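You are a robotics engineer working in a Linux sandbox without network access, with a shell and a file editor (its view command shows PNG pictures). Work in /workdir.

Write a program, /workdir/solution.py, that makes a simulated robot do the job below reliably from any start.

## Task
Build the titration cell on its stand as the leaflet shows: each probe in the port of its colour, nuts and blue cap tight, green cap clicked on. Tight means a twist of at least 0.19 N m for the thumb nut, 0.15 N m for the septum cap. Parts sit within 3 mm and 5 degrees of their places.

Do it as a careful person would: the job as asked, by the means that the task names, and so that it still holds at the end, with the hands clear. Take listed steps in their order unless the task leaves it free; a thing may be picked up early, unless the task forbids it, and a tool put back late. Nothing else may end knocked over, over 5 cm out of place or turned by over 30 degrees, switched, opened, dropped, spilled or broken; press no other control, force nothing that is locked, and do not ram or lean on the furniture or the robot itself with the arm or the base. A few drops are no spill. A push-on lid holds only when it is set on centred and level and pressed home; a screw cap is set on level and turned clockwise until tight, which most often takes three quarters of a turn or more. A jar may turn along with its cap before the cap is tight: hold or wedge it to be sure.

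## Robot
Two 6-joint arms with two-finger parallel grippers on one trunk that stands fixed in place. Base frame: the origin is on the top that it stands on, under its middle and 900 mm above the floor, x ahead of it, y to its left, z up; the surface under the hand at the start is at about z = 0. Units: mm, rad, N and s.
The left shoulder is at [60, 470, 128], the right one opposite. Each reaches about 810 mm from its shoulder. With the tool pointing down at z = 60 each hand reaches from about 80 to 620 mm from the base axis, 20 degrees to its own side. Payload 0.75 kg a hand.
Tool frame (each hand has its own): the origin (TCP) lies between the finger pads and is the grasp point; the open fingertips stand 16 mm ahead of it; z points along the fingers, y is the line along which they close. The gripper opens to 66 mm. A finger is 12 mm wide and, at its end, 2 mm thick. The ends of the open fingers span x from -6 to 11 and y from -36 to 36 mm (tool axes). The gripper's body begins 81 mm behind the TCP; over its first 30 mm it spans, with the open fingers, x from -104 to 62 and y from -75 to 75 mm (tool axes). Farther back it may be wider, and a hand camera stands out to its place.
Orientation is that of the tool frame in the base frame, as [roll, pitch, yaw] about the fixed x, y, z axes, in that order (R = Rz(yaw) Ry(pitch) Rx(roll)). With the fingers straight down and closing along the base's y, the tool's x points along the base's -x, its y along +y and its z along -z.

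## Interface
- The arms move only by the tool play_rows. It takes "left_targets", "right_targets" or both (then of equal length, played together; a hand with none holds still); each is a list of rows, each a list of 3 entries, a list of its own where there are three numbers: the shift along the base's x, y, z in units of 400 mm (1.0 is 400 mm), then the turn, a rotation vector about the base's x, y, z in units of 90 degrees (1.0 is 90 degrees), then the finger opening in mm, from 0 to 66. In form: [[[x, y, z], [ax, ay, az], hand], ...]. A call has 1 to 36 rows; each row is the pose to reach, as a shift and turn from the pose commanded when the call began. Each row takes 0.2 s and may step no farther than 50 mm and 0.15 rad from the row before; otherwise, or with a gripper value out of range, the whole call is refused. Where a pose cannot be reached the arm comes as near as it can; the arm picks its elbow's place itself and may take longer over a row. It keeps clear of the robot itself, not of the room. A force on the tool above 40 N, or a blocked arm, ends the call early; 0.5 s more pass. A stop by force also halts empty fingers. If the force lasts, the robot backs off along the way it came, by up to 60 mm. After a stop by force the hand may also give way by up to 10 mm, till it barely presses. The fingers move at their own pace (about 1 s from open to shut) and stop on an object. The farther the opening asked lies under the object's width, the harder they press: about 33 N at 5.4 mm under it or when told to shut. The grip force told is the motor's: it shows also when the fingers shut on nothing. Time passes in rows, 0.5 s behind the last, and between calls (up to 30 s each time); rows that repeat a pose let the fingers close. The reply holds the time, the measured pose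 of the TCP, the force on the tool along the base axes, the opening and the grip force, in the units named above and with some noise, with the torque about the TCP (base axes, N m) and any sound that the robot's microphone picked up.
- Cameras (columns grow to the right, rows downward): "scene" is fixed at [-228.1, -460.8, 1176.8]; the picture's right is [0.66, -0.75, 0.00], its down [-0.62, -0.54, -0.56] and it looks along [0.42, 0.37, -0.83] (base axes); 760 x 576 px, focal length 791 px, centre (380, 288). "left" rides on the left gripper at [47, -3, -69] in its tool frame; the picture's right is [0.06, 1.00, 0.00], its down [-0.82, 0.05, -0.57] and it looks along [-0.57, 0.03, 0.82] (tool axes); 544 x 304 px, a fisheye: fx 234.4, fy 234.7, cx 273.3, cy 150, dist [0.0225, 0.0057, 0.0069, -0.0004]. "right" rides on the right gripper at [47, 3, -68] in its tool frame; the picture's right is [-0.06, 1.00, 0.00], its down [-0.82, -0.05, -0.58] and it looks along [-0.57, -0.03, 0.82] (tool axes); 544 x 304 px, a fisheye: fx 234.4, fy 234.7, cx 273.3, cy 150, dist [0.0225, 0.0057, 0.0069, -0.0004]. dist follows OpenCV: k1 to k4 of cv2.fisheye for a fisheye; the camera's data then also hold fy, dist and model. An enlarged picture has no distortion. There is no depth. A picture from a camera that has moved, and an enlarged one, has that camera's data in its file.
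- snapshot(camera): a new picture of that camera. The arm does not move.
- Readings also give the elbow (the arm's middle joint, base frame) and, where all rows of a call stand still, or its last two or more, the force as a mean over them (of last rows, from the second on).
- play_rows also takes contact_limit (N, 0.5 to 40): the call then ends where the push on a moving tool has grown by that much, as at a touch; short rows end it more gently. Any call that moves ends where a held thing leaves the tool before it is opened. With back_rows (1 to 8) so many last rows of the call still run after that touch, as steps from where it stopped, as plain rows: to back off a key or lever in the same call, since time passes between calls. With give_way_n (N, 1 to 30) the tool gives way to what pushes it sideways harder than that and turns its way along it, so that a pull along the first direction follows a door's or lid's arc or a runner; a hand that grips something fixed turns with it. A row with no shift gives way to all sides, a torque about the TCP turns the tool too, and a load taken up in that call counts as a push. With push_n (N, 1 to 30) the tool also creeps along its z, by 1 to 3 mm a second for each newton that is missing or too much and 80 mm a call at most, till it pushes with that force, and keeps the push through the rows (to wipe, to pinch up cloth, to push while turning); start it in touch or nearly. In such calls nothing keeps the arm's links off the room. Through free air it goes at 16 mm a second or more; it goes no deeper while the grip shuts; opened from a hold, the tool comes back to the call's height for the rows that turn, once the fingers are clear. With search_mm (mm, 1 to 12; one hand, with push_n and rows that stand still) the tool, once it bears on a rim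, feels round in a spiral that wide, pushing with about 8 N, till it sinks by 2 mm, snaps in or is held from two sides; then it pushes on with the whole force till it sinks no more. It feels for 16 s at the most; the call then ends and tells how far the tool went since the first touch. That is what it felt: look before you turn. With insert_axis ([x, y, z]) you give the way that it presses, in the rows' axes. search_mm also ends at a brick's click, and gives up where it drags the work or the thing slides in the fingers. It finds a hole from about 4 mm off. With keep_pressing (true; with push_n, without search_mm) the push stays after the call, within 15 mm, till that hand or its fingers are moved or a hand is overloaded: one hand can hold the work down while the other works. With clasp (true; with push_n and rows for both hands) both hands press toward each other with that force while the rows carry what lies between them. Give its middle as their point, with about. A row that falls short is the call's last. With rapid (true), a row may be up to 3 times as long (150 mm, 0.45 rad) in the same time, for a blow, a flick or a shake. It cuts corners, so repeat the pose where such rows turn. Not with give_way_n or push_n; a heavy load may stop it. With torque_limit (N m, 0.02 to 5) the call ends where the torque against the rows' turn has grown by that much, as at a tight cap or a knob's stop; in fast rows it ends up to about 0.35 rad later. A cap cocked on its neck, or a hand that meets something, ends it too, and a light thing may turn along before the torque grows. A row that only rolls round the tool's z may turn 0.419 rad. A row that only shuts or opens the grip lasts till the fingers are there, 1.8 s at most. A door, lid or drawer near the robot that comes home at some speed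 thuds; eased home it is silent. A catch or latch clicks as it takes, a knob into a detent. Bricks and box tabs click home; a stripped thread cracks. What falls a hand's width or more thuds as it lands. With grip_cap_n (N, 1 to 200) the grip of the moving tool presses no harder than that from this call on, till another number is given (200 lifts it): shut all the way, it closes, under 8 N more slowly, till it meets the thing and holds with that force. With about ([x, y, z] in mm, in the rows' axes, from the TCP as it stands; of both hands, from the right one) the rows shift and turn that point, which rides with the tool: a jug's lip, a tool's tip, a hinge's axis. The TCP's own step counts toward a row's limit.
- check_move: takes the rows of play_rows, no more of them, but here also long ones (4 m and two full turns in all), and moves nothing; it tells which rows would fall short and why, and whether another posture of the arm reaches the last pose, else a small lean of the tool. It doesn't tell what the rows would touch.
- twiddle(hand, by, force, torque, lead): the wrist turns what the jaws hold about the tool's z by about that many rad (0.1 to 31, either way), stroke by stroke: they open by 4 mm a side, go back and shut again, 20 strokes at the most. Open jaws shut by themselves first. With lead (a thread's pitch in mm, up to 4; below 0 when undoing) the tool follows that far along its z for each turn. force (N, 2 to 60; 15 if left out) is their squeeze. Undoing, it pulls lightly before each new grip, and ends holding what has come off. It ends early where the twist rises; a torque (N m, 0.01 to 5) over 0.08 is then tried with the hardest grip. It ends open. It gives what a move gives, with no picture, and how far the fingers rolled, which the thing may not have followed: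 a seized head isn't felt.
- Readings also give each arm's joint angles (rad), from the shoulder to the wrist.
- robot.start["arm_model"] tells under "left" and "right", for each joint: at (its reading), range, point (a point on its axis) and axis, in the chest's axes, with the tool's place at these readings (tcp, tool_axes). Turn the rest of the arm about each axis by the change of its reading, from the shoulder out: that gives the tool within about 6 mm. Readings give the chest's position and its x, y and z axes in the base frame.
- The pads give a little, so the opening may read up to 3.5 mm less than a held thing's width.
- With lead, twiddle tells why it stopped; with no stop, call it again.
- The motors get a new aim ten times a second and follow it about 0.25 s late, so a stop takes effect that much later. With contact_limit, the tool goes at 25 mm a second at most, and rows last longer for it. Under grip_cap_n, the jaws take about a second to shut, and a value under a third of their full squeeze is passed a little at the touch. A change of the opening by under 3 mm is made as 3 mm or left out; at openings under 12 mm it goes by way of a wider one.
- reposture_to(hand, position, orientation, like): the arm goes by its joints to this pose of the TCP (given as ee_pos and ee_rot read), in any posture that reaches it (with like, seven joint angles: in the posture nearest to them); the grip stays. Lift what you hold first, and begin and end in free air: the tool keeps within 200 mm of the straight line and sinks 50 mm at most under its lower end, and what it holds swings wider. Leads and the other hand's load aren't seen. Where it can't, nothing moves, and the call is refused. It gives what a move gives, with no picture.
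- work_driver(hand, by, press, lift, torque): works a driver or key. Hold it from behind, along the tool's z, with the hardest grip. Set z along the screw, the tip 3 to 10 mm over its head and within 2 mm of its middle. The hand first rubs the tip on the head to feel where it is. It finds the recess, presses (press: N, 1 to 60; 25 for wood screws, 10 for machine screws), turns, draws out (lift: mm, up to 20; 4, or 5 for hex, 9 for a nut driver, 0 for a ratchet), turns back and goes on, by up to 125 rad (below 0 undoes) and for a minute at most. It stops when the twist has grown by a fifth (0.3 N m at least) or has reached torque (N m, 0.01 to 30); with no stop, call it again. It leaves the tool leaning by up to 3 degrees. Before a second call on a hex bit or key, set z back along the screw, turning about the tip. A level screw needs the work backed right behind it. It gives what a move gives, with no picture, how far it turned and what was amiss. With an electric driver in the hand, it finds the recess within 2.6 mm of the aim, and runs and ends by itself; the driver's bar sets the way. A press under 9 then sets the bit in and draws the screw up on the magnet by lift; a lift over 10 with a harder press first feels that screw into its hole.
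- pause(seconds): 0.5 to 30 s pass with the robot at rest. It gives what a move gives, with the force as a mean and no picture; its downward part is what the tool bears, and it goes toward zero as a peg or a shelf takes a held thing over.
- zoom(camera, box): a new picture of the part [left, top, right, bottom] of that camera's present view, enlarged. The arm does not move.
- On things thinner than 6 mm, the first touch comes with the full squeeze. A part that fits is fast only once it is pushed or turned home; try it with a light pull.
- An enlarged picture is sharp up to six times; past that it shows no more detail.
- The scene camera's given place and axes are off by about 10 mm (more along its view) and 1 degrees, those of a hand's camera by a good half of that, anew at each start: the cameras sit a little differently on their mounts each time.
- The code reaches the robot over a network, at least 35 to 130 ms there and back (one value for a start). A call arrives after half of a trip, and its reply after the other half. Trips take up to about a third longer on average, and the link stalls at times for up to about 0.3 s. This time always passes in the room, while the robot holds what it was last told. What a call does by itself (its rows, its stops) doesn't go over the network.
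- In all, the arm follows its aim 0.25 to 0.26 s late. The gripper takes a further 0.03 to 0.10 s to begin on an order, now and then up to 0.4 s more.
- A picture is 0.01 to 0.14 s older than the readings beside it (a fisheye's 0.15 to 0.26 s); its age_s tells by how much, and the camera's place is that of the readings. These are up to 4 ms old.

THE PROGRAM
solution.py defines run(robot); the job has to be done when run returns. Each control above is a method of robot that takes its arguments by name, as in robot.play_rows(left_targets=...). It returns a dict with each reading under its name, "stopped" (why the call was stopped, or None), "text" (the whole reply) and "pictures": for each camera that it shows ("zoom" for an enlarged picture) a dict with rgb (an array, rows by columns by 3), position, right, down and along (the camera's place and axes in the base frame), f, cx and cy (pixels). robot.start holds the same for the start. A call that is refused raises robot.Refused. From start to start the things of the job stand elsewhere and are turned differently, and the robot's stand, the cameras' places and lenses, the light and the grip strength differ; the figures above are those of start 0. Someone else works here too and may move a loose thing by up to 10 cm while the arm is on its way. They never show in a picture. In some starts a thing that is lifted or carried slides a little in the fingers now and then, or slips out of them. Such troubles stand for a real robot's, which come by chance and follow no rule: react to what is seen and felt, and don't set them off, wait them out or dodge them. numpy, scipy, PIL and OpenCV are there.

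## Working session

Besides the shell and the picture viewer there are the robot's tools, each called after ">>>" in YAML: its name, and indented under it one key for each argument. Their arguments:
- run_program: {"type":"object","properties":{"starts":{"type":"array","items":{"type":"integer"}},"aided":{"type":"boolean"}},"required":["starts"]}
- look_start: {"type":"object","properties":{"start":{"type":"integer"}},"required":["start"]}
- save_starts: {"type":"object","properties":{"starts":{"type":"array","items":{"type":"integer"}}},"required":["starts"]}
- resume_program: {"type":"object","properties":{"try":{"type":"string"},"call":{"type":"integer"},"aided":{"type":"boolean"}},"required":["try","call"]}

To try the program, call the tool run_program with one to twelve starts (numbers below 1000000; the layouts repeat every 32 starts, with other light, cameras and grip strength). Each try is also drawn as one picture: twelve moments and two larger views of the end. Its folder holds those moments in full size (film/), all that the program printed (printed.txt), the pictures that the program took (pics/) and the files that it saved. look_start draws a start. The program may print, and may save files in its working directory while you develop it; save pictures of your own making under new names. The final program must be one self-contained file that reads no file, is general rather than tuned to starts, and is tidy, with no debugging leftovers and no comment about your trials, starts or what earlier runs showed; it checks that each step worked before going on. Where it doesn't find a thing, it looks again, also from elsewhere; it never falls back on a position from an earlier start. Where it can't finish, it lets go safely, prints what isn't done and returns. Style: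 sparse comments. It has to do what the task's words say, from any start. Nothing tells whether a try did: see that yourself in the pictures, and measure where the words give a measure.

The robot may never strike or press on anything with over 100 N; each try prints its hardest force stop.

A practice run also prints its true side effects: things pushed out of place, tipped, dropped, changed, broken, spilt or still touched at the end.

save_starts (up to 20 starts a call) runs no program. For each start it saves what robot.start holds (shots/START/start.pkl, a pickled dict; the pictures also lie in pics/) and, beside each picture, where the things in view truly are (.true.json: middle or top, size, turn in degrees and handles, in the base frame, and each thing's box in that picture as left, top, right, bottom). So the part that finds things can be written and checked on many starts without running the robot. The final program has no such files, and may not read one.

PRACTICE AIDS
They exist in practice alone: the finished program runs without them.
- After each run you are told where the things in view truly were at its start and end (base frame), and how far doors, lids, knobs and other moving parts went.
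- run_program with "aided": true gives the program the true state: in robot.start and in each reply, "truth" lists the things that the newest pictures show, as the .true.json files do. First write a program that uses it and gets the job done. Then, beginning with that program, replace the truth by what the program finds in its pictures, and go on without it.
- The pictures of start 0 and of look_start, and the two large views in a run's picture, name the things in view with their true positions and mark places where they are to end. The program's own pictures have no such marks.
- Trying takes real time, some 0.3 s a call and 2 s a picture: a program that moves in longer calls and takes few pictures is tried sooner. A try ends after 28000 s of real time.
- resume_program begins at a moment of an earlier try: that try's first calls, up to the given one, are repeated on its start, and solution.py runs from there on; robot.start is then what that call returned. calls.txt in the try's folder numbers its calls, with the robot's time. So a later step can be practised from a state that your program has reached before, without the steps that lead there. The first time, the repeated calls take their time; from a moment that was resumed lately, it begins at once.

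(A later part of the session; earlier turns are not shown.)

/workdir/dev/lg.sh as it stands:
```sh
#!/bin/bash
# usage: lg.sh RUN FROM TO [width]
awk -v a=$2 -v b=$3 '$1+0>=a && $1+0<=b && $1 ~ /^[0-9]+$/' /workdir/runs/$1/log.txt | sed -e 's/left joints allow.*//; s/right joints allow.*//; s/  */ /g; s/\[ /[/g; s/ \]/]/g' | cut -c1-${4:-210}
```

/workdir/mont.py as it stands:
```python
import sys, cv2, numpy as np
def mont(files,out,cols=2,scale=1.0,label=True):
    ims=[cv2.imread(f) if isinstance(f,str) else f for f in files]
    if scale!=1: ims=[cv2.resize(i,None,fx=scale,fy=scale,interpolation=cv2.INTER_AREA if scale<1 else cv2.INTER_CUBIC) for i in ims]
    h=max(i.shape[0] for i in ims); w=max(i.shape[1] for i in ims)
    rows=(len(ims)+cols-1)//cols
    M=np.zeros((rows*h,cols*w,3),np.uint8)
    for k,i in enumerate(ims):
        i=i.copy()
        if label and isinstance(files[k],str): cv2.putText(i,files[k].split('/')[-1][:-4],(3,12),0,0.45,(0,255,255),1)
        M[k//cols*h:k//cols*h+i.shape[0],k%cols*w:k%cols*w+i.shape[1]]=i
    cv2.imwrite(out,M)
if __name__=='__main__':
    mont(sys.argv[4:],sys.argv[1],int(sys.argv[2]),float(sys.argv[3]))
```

```bash
cd /workdir && python mont.py tmp/m.png 3 1 runs/033_start11/ov/{023,035,047,061,102,103}.jpg;  dev/lg.sh 033_start11 0 80 160 | grep -E 'found|#' | cut -c1-160 | sed -n 1,60p | grep -v stan
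```

```text
 7 # s f758
 7 found rack [296.25 -44.09 37.25] 
 7 found seal ring [156.28 594.98 6.] true [158. 601. 6.] tilt0 z[0.0, 12.0] est-true [-1.7 -6. -0.]
 7 found centring ring [218.7 438.45 7.99] true [222. 445. 8.] tilt0 z[0.0, 16.0] est-true [-3.3 -6.6 -0.]
 7 found glass [357.82 223.67 40.65] true [363. 233. 41.] tilt0 z[0.0, 82.0] est-true [-5.2 -9.3 -0.3]
 7 found blue cap [110.65 -152.38 10.6] true [119. -142. 11.] tilt0 z[0.0, 21.0] est-true [-8.3 -10.4 -0.4]
 7 found septum [445.68 -155.65 7.] true [454. -141. 7.] tilt0 z[0.0, 14.0] est-true [-8.3 -14.6 -0.]
 7 found nut [231.28 -244.03 8.5] true [240. -231. 9.] tilt0 z[0.0, 17.0] est-true [-8.7 -13. -0.5]
 7 found nut [441.41 -201.29 8.5] true [240. -231. 9.] tilt0 z[0.0, 17.0] est-true [201.4 29.7 -0.5]
 7 found cross [102.56 53.45 5.75] true [109. 62. 6.] tilt0 z[0.0, 12.0] est-true [-6.4 -8.6 -0.3]
 8 # s f1517 rack97/1 elec98/0 drai100/0 dosi95/0 dryi74/0 nut91/0 sept100/1 glas85/1 cros90/0
 9 # s f1517 rack97/0 elec98/0 drai100/0 dosi96/0 dryi74/0 blue100/0 nut100/0 nut93/0 sept98/0 glas100/0!(9) cros71/1
 10 # s f1517 rack100/0 seal84/1 cent99/0 glas87/0
 11 # s f1517 cent100/0 cros92/1
 13 # l f260 fing97/5 seal100/2!(20) cent99/2 glas38/5!(56)
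 13 found head [436.26 591.08 15.99] true [432. 601. 16.] tilt0 z[0.0, 32.0] est-true [4.3 -9.9 -0.]
 15 # l f260 fing99/0
 17 # l f260 fing96/0 rack96/9 head94/2 seal97/2 cent99/2 glas62/0
 19 # l f260 fing100/0 rack98/2 elec94/1 drai100/1 dosi100/1 dryi71/1 nut72/11 sept98/2 glas52/0
 21 # l f260 fing82/0 rack94/6 elec98/0 drai100/0 dosi100/0 dryi77/0 blue100/0 nut100/0 nut100/0 sept100/2 cros73/6
 21 found nut [50.65 -86.27 8.5] true [55. -82. 9.] tilt0 z[0.0, 17.0] est-true [-4.3 -4.3 -0.5]
 27 # r f260 fing100/5 nut100/0
 29 # r f260 fing97/0
 31 # r f260 fing100/0 rack93/2 elec99/4 dosi100/0 nut100/0 nut88/24 sept100/11
 33 # r f260 fing99/0 rack92/4 head74/0 elec96/0 drai100/2 dosi100/0 dryi78/0 nut86/11 sept100/7 glas73/2
 37 # r f260 fing99/0 rack94/1 elec100/0 dosi100/0 dryi93/1 blue74/1 nut98/1 nut100/0 sept99/3 cros48/4!(77)
 40 # s f758 rack100/0 elec83/3 drai100/1 dosi100/1 seal90/0 dryi69/0 cent100/0 blue100/0 nut96/0 nut92/5 nut100/1 sept66/1 glas81/0 cros83/0
 41 # s f3387 rack82/4 elec96/0 drai100/1 dosi96/1 dryi79/1 nut57/0 sept100/3 glas98/1
 43 # l f260 fing100/0 rack98/1 elec97/1 drai100/1 dosi100/0 dryi75/0 nut67/5 sept81/8 glas52/0
 45 # l f260 fing78/0 rack95/1 elec97/0 drai100/0 dosi100/0 dryi76/0 blue100/0 nut100/0 nut100/4 nut97/0 sept100/0 cros48/2!(100)
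 50 # l f260 fing100/0
 55 # s f1517 rack97/0 elec98/0 drai100/0 dosi97/0 dryi75/0 nut80/1 sept93/2 glas73/0 cros90/1
 56 # s f1517 rack97/0 elec99/0 drai100/0 dosi96/0 dryi76/0 blue100/1 nut100/0 nut78/0 nut100/1 sept89/2 glas61/0 cros74/0
 57 # s f1517 rack100/0 seal86/0 cent99/0 glas77/0
 58 # s f1517 cent100/0 cros92/0
 64 # r f260 fing100/0 rack97/0 elec98/1 dosi100/0 nut100/0 nut89/5 sept100/1
 70 # r f260 fing100/0
 72 # r f260 fing100/0 nut100/1
 74 # s f1517 rack95/0 elec99/0 drai100/0 dosi98/0 dryi76/0 nut73/0 sept93/2 glas74/0 cros89/0
 75 # s f1517 rack97/0 elec97/0 drai100/0 dosi100/0 dryi76/0 blue100/0 nut100/0 nut75/0 nut100/0 sept94/2 glas62/0 cros75/0
 76 # s f1517 rack100/0 seal89/0 cent99/0 glas75/0
 77 # s f1517 cent98/0 cros92/0
```

View /workdir/tmp/m.png

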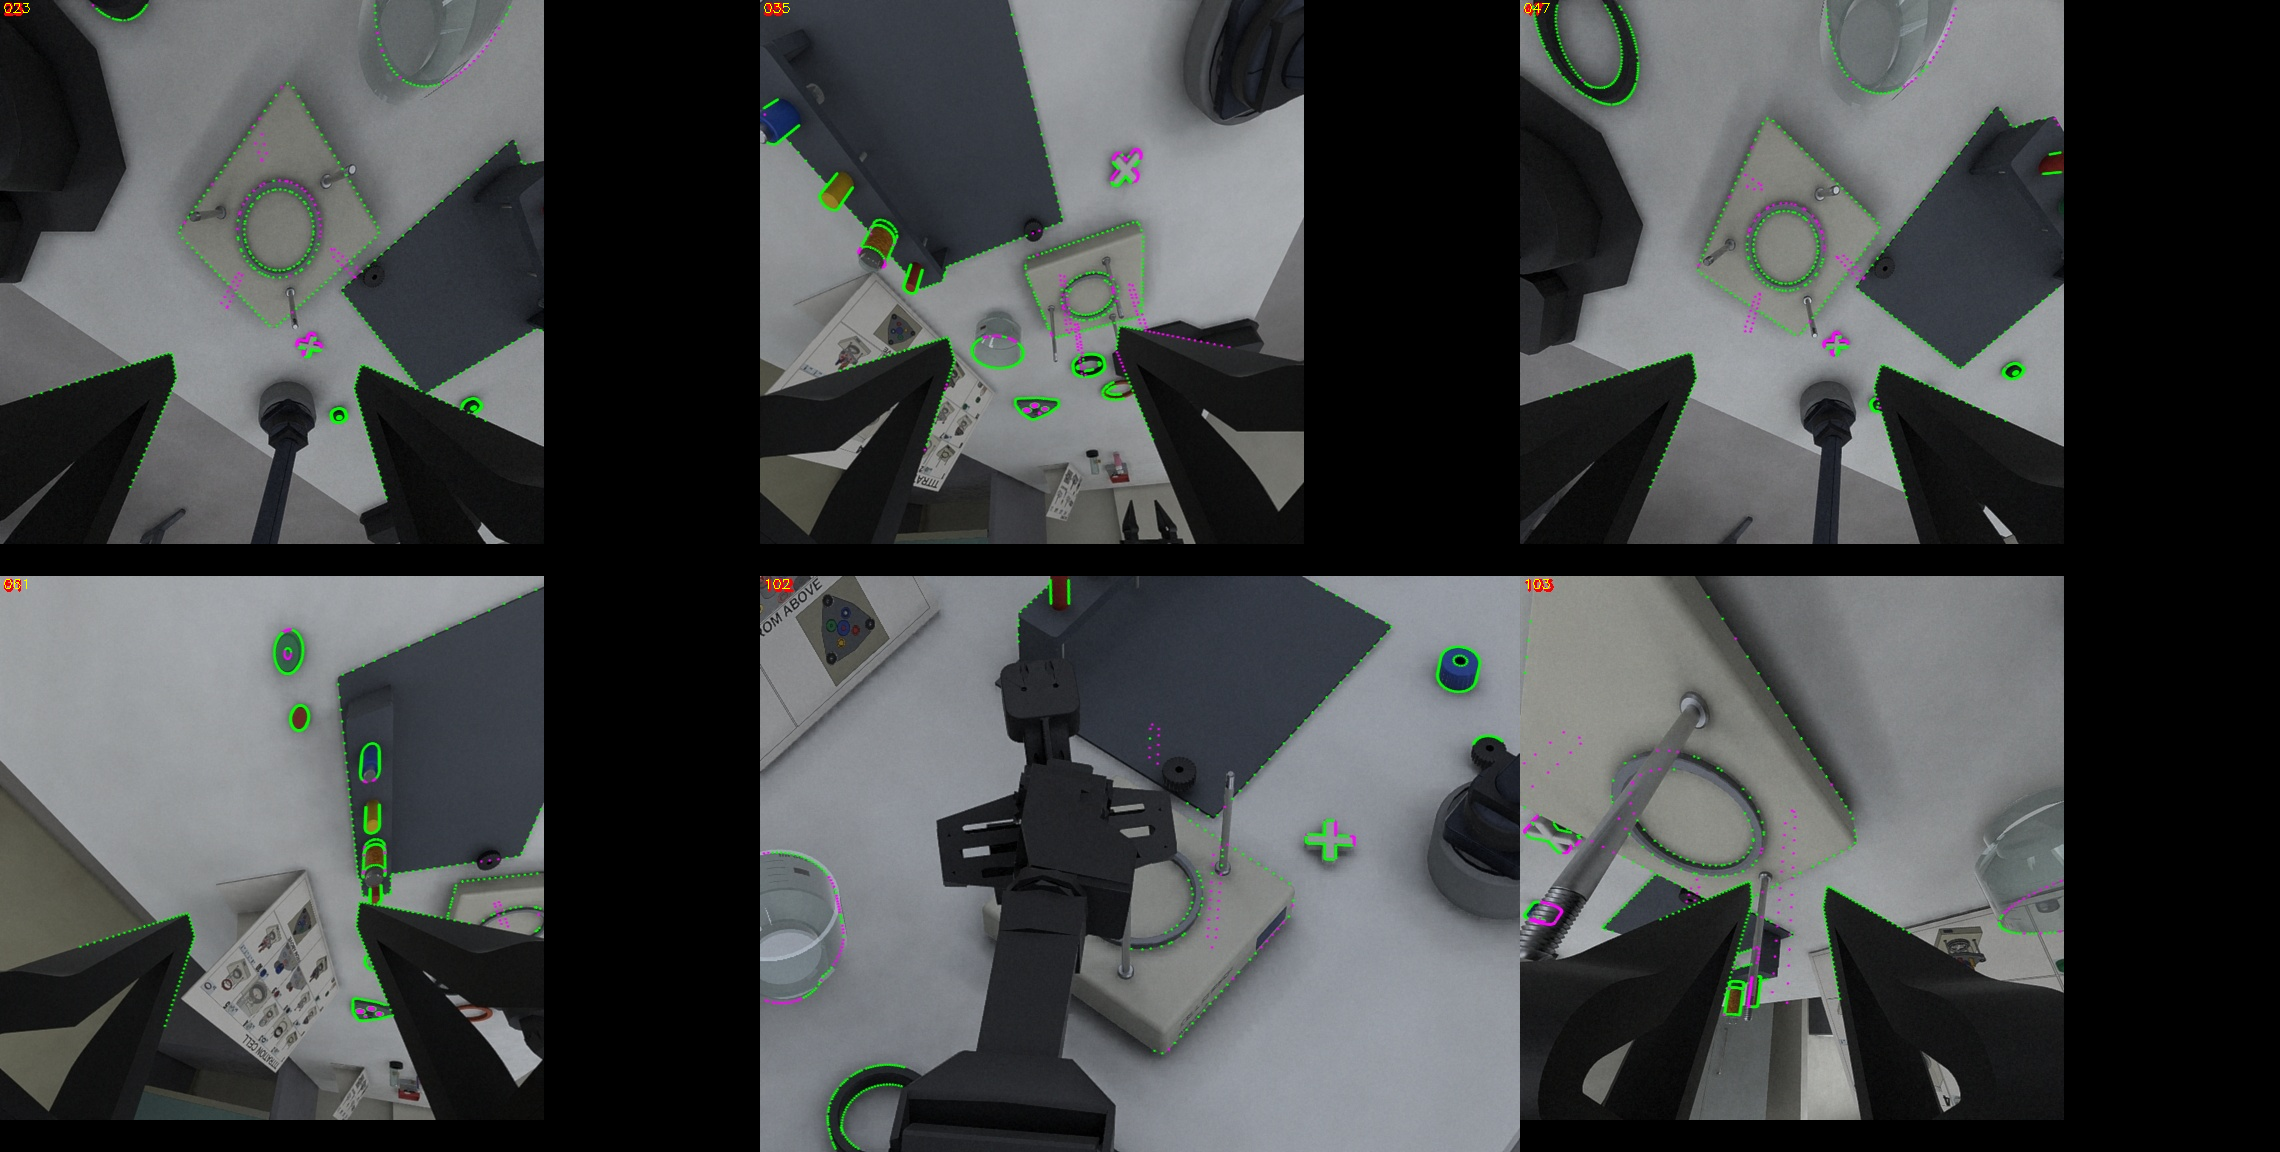

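```bash
cd /workdir && dev/lg.sh 033_start5 756 786 230; sed -n 1,22p src/10_shapes.py
```

```text
756 # s f2813 head83/0 elec67/0 drai74/0 dosi72/0 dryi83/0 blue96/0 gree100/0 nut100/0 nut72/0 nut95/0 stan65/1
756 electrode true [296. 133. 132.] tilt0 z[73.0, 191.0] est-true [1. -3.9 -0.3] | stand e [0.9 -3.5 1.2]
756 ended [(False, False), (True, False)] [0.05 0.27 30.25 0.06 -0.03 -0.22]
756 STEP green cap real 2507 cpu 46
756 PICK green cap left slope 0 [451. 158. 9.]
757 . play r 30 t1419 p [357.9 -635.7 323.7] F [5.1 -3.1 3.1] Mz -0.01 q-0.07 w 24.50 0.10 
758 . play r 15 t1423 p [187.2 -672.1 316.3] F [2.1 -2.7 2.9] Mz -0.02 q-0.07 w 24.50 0.10 
759 . play l 30 t1429 p [465.2 185.8 101.] F [-4.7 3.2 -0.2] Mz -0.04 q-0.11 w 43.20 0.00 
760 . play l 5 t1431 p [453.3 160.9 89.5] F [-6.7 4.3 -0.2] Mz 0.02 q-0.11 w 43.20 0.00 
761 # l f412 fing100/1 gree92/0
761 green cap true [450. 162. 10.] tilt0 z[0.0, 19.0] est-true [1.2 -3.6 -0.8] | stand e [0.9 -3.5 1.2]
762 . play l 6 t1433 p [453.7 160.5 43.4] F [1.4 -0.5 2.2] Mz 0.00 q-0.12 w 43.20 0.00 
763 # l f417 fing100/1 gree95/0
763 green cap true [450. 162. 10.] tilt0 z[0.0, 19.0] est-true [1.2 -3.6 -0.8] | stand e [0.9 -3.5 1.2]
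764 . play l 5 t1435 p [452.7 161. 18.1] F [0.9 -1.2 2.9] Mz 0.00 q-0.12 w 43.20 0.10 
765 . play l 1 t1436 p [453.2 161.2 17.7] F [1. -1. 6.1] Mz 0.01 q-0.11 w 24.10 25.00 
765 PLACE green cap [302.03 171.55 196.98]
766 . play l 8 t1439 p [453. 161.5 85.5] F [1.2 0. -3.7] Mz 0.00 q-0.12 w 24.10 25.00 
767 # s f791 rack100/1 head77/0 elec68/0 drai79/0 dosi71/0 dryi73/0 blue95/0 gree100/1 nut100/0 nut79/0 nut87/0 stan71/0
767 green cap true [450. 163. 77.] tilt0 z[68.0, 87.0] est-true [1.2 -4.7 0.5] inhand [-0. 0.2 0. -0.3 -0.6 0.3] | stand e [0.9 -3.5 1.2]
768 . play l 13 t1442 p [305.3 175.5 251.3] F [4.6 -6. 2.7] Mz 0.01 q-0.28 w 24.10 25.00 
769 # l f419 rack100/1 head82/1 drai73/0 dosi61/0 dryi71/1 blue87/0 gree94/2 nut58/0 nut87/1 stan82/1
769 green cap true [301. 177. 243.] tilt1 z[233.0, 252.0] est-true [0.3 -4.1 -0.1] inhand [0. 0.2 -0. -0.4 0.3 0.7] | stand e [0.8 -3.5 1.2]
770 . play l 4 t1444 p [305.6 173.2 233.6] F [3.4 -6.2 2.5] Mz 0.02 q-0.28 w 24.10 24.90 
771 # s f3302 head91/0 elec68/0 drai92/0 dosi72/0 dryi85/0 blue95/0 gree100/2 nut100/0 nut100/0 nut96/0
771 green cap true [301. 174. 225.] tilt0 z[216.0, 235.0] est-true [1.1 -2.9 0.1] inhand [-0. 0. -0. -0.3 0.2 0.2] | stand e [0.8 -3.5 1.2]
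772 # l f337 rack100/3 head87/1 drai79/0 dosi57/0 dryi75/0 blue82/0 gree88/0 nut66/0 nut82/0 stan77/1
772 green cap true [301. 174. 225.] tilt0 z[216.0, 235.0] est-true [0.5 -3.3 -0.1] inhand [-0. -0. -0. -0.2 0.2 0.4] | stand e [0.8 -3.5 1.2]
773 . play l 3 t1446 p [306. 174.1 228.1] F [0.2 -0.6 2.2] Mz 0.05 q-0.28 w 24.10 25.00 
774 . play l 5 t1448 p [306. 173.6 216.4] F [-0.8 -1.8 4.] Mz -0.01 q-0.28 w 24.10 25.80 
774 entered 1.67
775 . play l 9 t1450 p [305.6 174.8 212.7] F [3.8 -2. 20.8] Mz 0.03 q-0.28 w 23.80 24.80 heard: snap
775 seated -1.92
776 . play l 2 t1451 p [305.5 174.8 212.7] F [0.7 0. 0.2] Mz -0.03 q-0.28 w 23.80 24.50 
777 . play l 1 t1452 p [305.3 174.4 212.7] F [2.2 -3. 1.2] Mz 0.02 q-0.28 w 32.60 0.00 
778 . play l 5 t1454 p [305.1 175.2 250.6] F [-4.4 4. -3.5] Mz 0.02 q-0.28 w 32.60 0.10 
779 # l f286 fing94/0 rack93/0 head84/0 elec36/3!(36) drai71/0 dosi55/0 dryi22/0!(92) blue89/0 gree4/0!(100) nut78/0 nut89/1 nut74/0 stan85/0
779 green cap true [327. 113. 151.] tilt90 z[133.0, 168.0] est-true [-25. 58.5 55.5] | stand e [0.8 -3.5 1.2]
780 # s f3929 head72/0 elec68/0 drai100/0 dosi95/0 dryi0/0!(50) blue95/1 gree1/0!(100) nut100/0 nut86/0
780 green cap true [327. 113. 151.] tilt90 z[133.0, 168.0] est-true [-25. 58.5 55.5] | stand e [0.8 -3.5 1.3]
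781 # l f286 fing94/0 rack92/0 head84/0 elec36/3!(36) drai67/0 dosi54/0!(100) dryi23/0!(92) blue87/0 gree14/5!(100) nut80/0 nut85/0 nut71/0 stan79/0
781 green cap true [327. 113. 151.] tilt90 z[133.0, 168.0] est-true [-25. 58.5 55.5] | stand e [0.8 -3.5 1.3]
782 # s f3929 head71/0 elec69/0 drai100/0 dosi95/0 dryi0/0!(50) blue95/1 gree1/0!(100) nut100/0 nut87/0
782 green cap true [327. 113. 151.] tilt90 z[133.0, 168.0] est-true [-25. 58.5 55.5] | stand e [0.8 -3.5 1.3]
783 # l f285 fing94/0 rack91/0 head83/0 elec42/5!(38) drai69/0 dosi56/0 dryi23/0!(92) blue89/0 gree22/12!(80) nut74/0 nut88/0 nut72/0 stan81/0
783 green cap true [327. 113. 151.] tilt90 z[133.0, 168.0] est-true [-25. 58.5 55.5] | stand e [0.8 -3.5 1.3]
784 # s f3929 head71/0 elec69/0 drai100/0 dosi94/0 dryi0/0!(50) blue95/1 gree1/0!(100) nut100/0 nut87/0
784 green cap true [327. 113. 151.] tilt90 z[133.0, 168.0] est-true [-25. 58.5 55.5] | stand e [0.8 -3.5 1.3]
784 FIND green cap
785 # s f2194 head80/0 elec70/0 drai73/0 dosi72/0 dryi0/0!(50) blue85/2 nut100/0 nut69/0 nut84/0 stan66/0!(7)
786 . play l 11 t1459 p [410.1 210.7 338.3] F [0.8 -1.8 -1.5] Mz -0.02 q0.13 w 32.60 0.00 
# ---------------------------------------------------------------- shapes

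def tint(r, g, b, enough):
    """Colour step from outside to inside of an edge, scaled so that 1 is a clear edge."""
    return np.array([r, g, b]) / enough


RED, ORANGE = tint(1, -.5, -.5, .09), tint(1, -.2, -.8, .09)
YELLOW, GREEN = tint(.55, .45, -1, .09), tint(-.8, 1, -.2, .06)
BLUE, BEIGE = tint(-.7, -.3, 1, .07), tint(.55, .45, -1, .016)
BLACK, GREY = tint(-1, -1, -1, .27), tint(-1, -1, -1, .15)
STEEL, SLATE = tint(-1, -.9, -.5, .1), tint(-1, -.8, .6, .06)
WHITE, GLASS = tint(1, 1, 1, .07), tint(-1, .85, 0, .02)


def circle(radius, z, at=(0, 0), n=48):
    a = np.arange(n) * 2 * np.pi / n
    return np.c_[at[0] + radius * np.cos(a), at[1] + radius * np.sin(a), np.full(n, float(z))]


def rim(radius, z, colour, at=(0, 0), out=(1, 0), faces=((0, 1), (0, -1))):
    """Edge samples of a circle, by default a painted one. Directions are (outward, upward)."""
```

```bash
cd /workdir && python mont.py tmp/m.png 3 1 $(ls runs/033_start5/ov/*.jpg | awk -F/ '{n=$NF+0; if(n>=768&&n<=781)print}' | tail -9)
```

```text
(no output)
```

View /workdir/tmp/m.png

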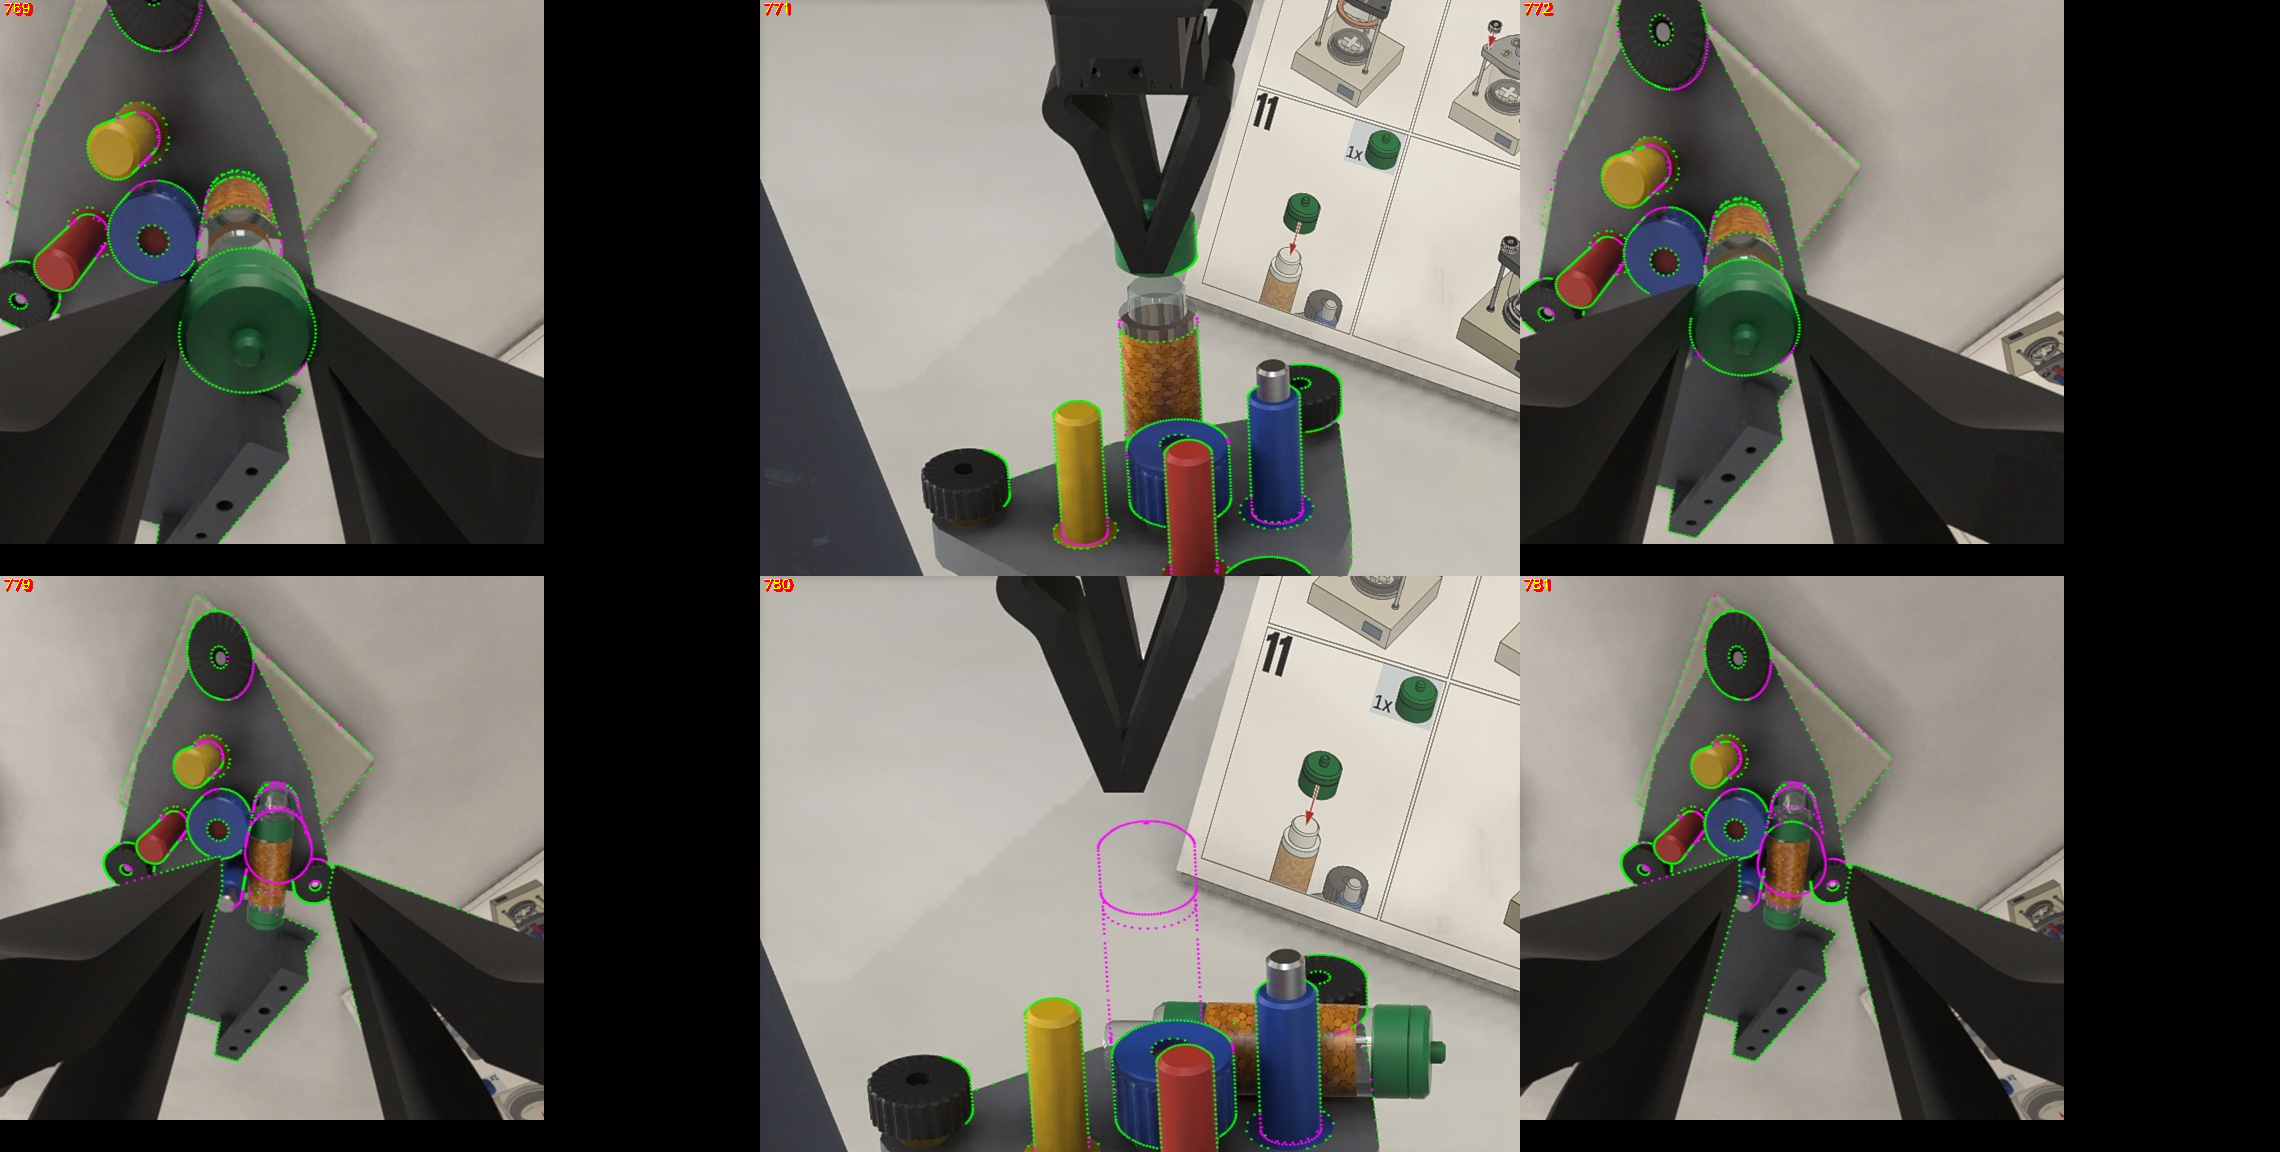

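```bash
cd /workdir; wc -l src/*; ls runs | tail -20; ls dev
```

```text
   100 src/00_geom.py
   150 src/10_shapes.py
    78 src/15_parts.py
   168 src/20_vision.py
   130 src/25_robot.py
    89 src/30_belief.py
   335 src/35_world.py
   197 src/40_arm.py
   556 src/45_plan.py
   552 src/50_job.py
     8 src/90_run.py
  2363 total
030_start15
031_start15
032_start0
032_start14
032_start15
032_start17
032_start3
032_start4
033_start1
033_start10
033_start11
033_start12
033_start13
033_start15
033_start18
033_start36
033_start5
033_start6
033_start7
033_start9
a5.py
a6.py
base0.py
build.py
c1.pkl
c1.py
c2.py
c3.pkl
c3.py
cl.py
coll.pkl
coll.py
cross.py
d1.py
d2.py
d3.py
d4.py
d4pose.py
dims.py
dry.py
e.py
e1.py
e2.py
e3.py
e4.py
e5.py
e6.py
e7.py
e8.py
f1.py
g1.py
g2.py
g3.py
g4.pkl
g4.py
g5.py
g6.py
gl.py
guard.pkl
h1.py
h2.py
h3.py
hx.py
k1.py
lay.py
lay2.py
lg.sh
lib.py
log.py
m0.py
m1.py
m2.py
m3.py
p1.py
p2.py
p3.py
p4.py
p5.py
p6.py
p7.py
q1.py
rp.py
rx.py
scenecams.pkl
slides.py
sm.sh
stack.py
sub.py
t1.py
t10.py
t2.py
t3.py
t4.py
t5.py
t6.py
t7.py
t8.py
t9.py
torq.py
tz.py
v1.py
v2.py
v3.py
vis0.py
worlds.pkl
worlds.py
x1.pkl
x1.py
x2.py
x3.py
x4.py
y1.py
y2.py
```

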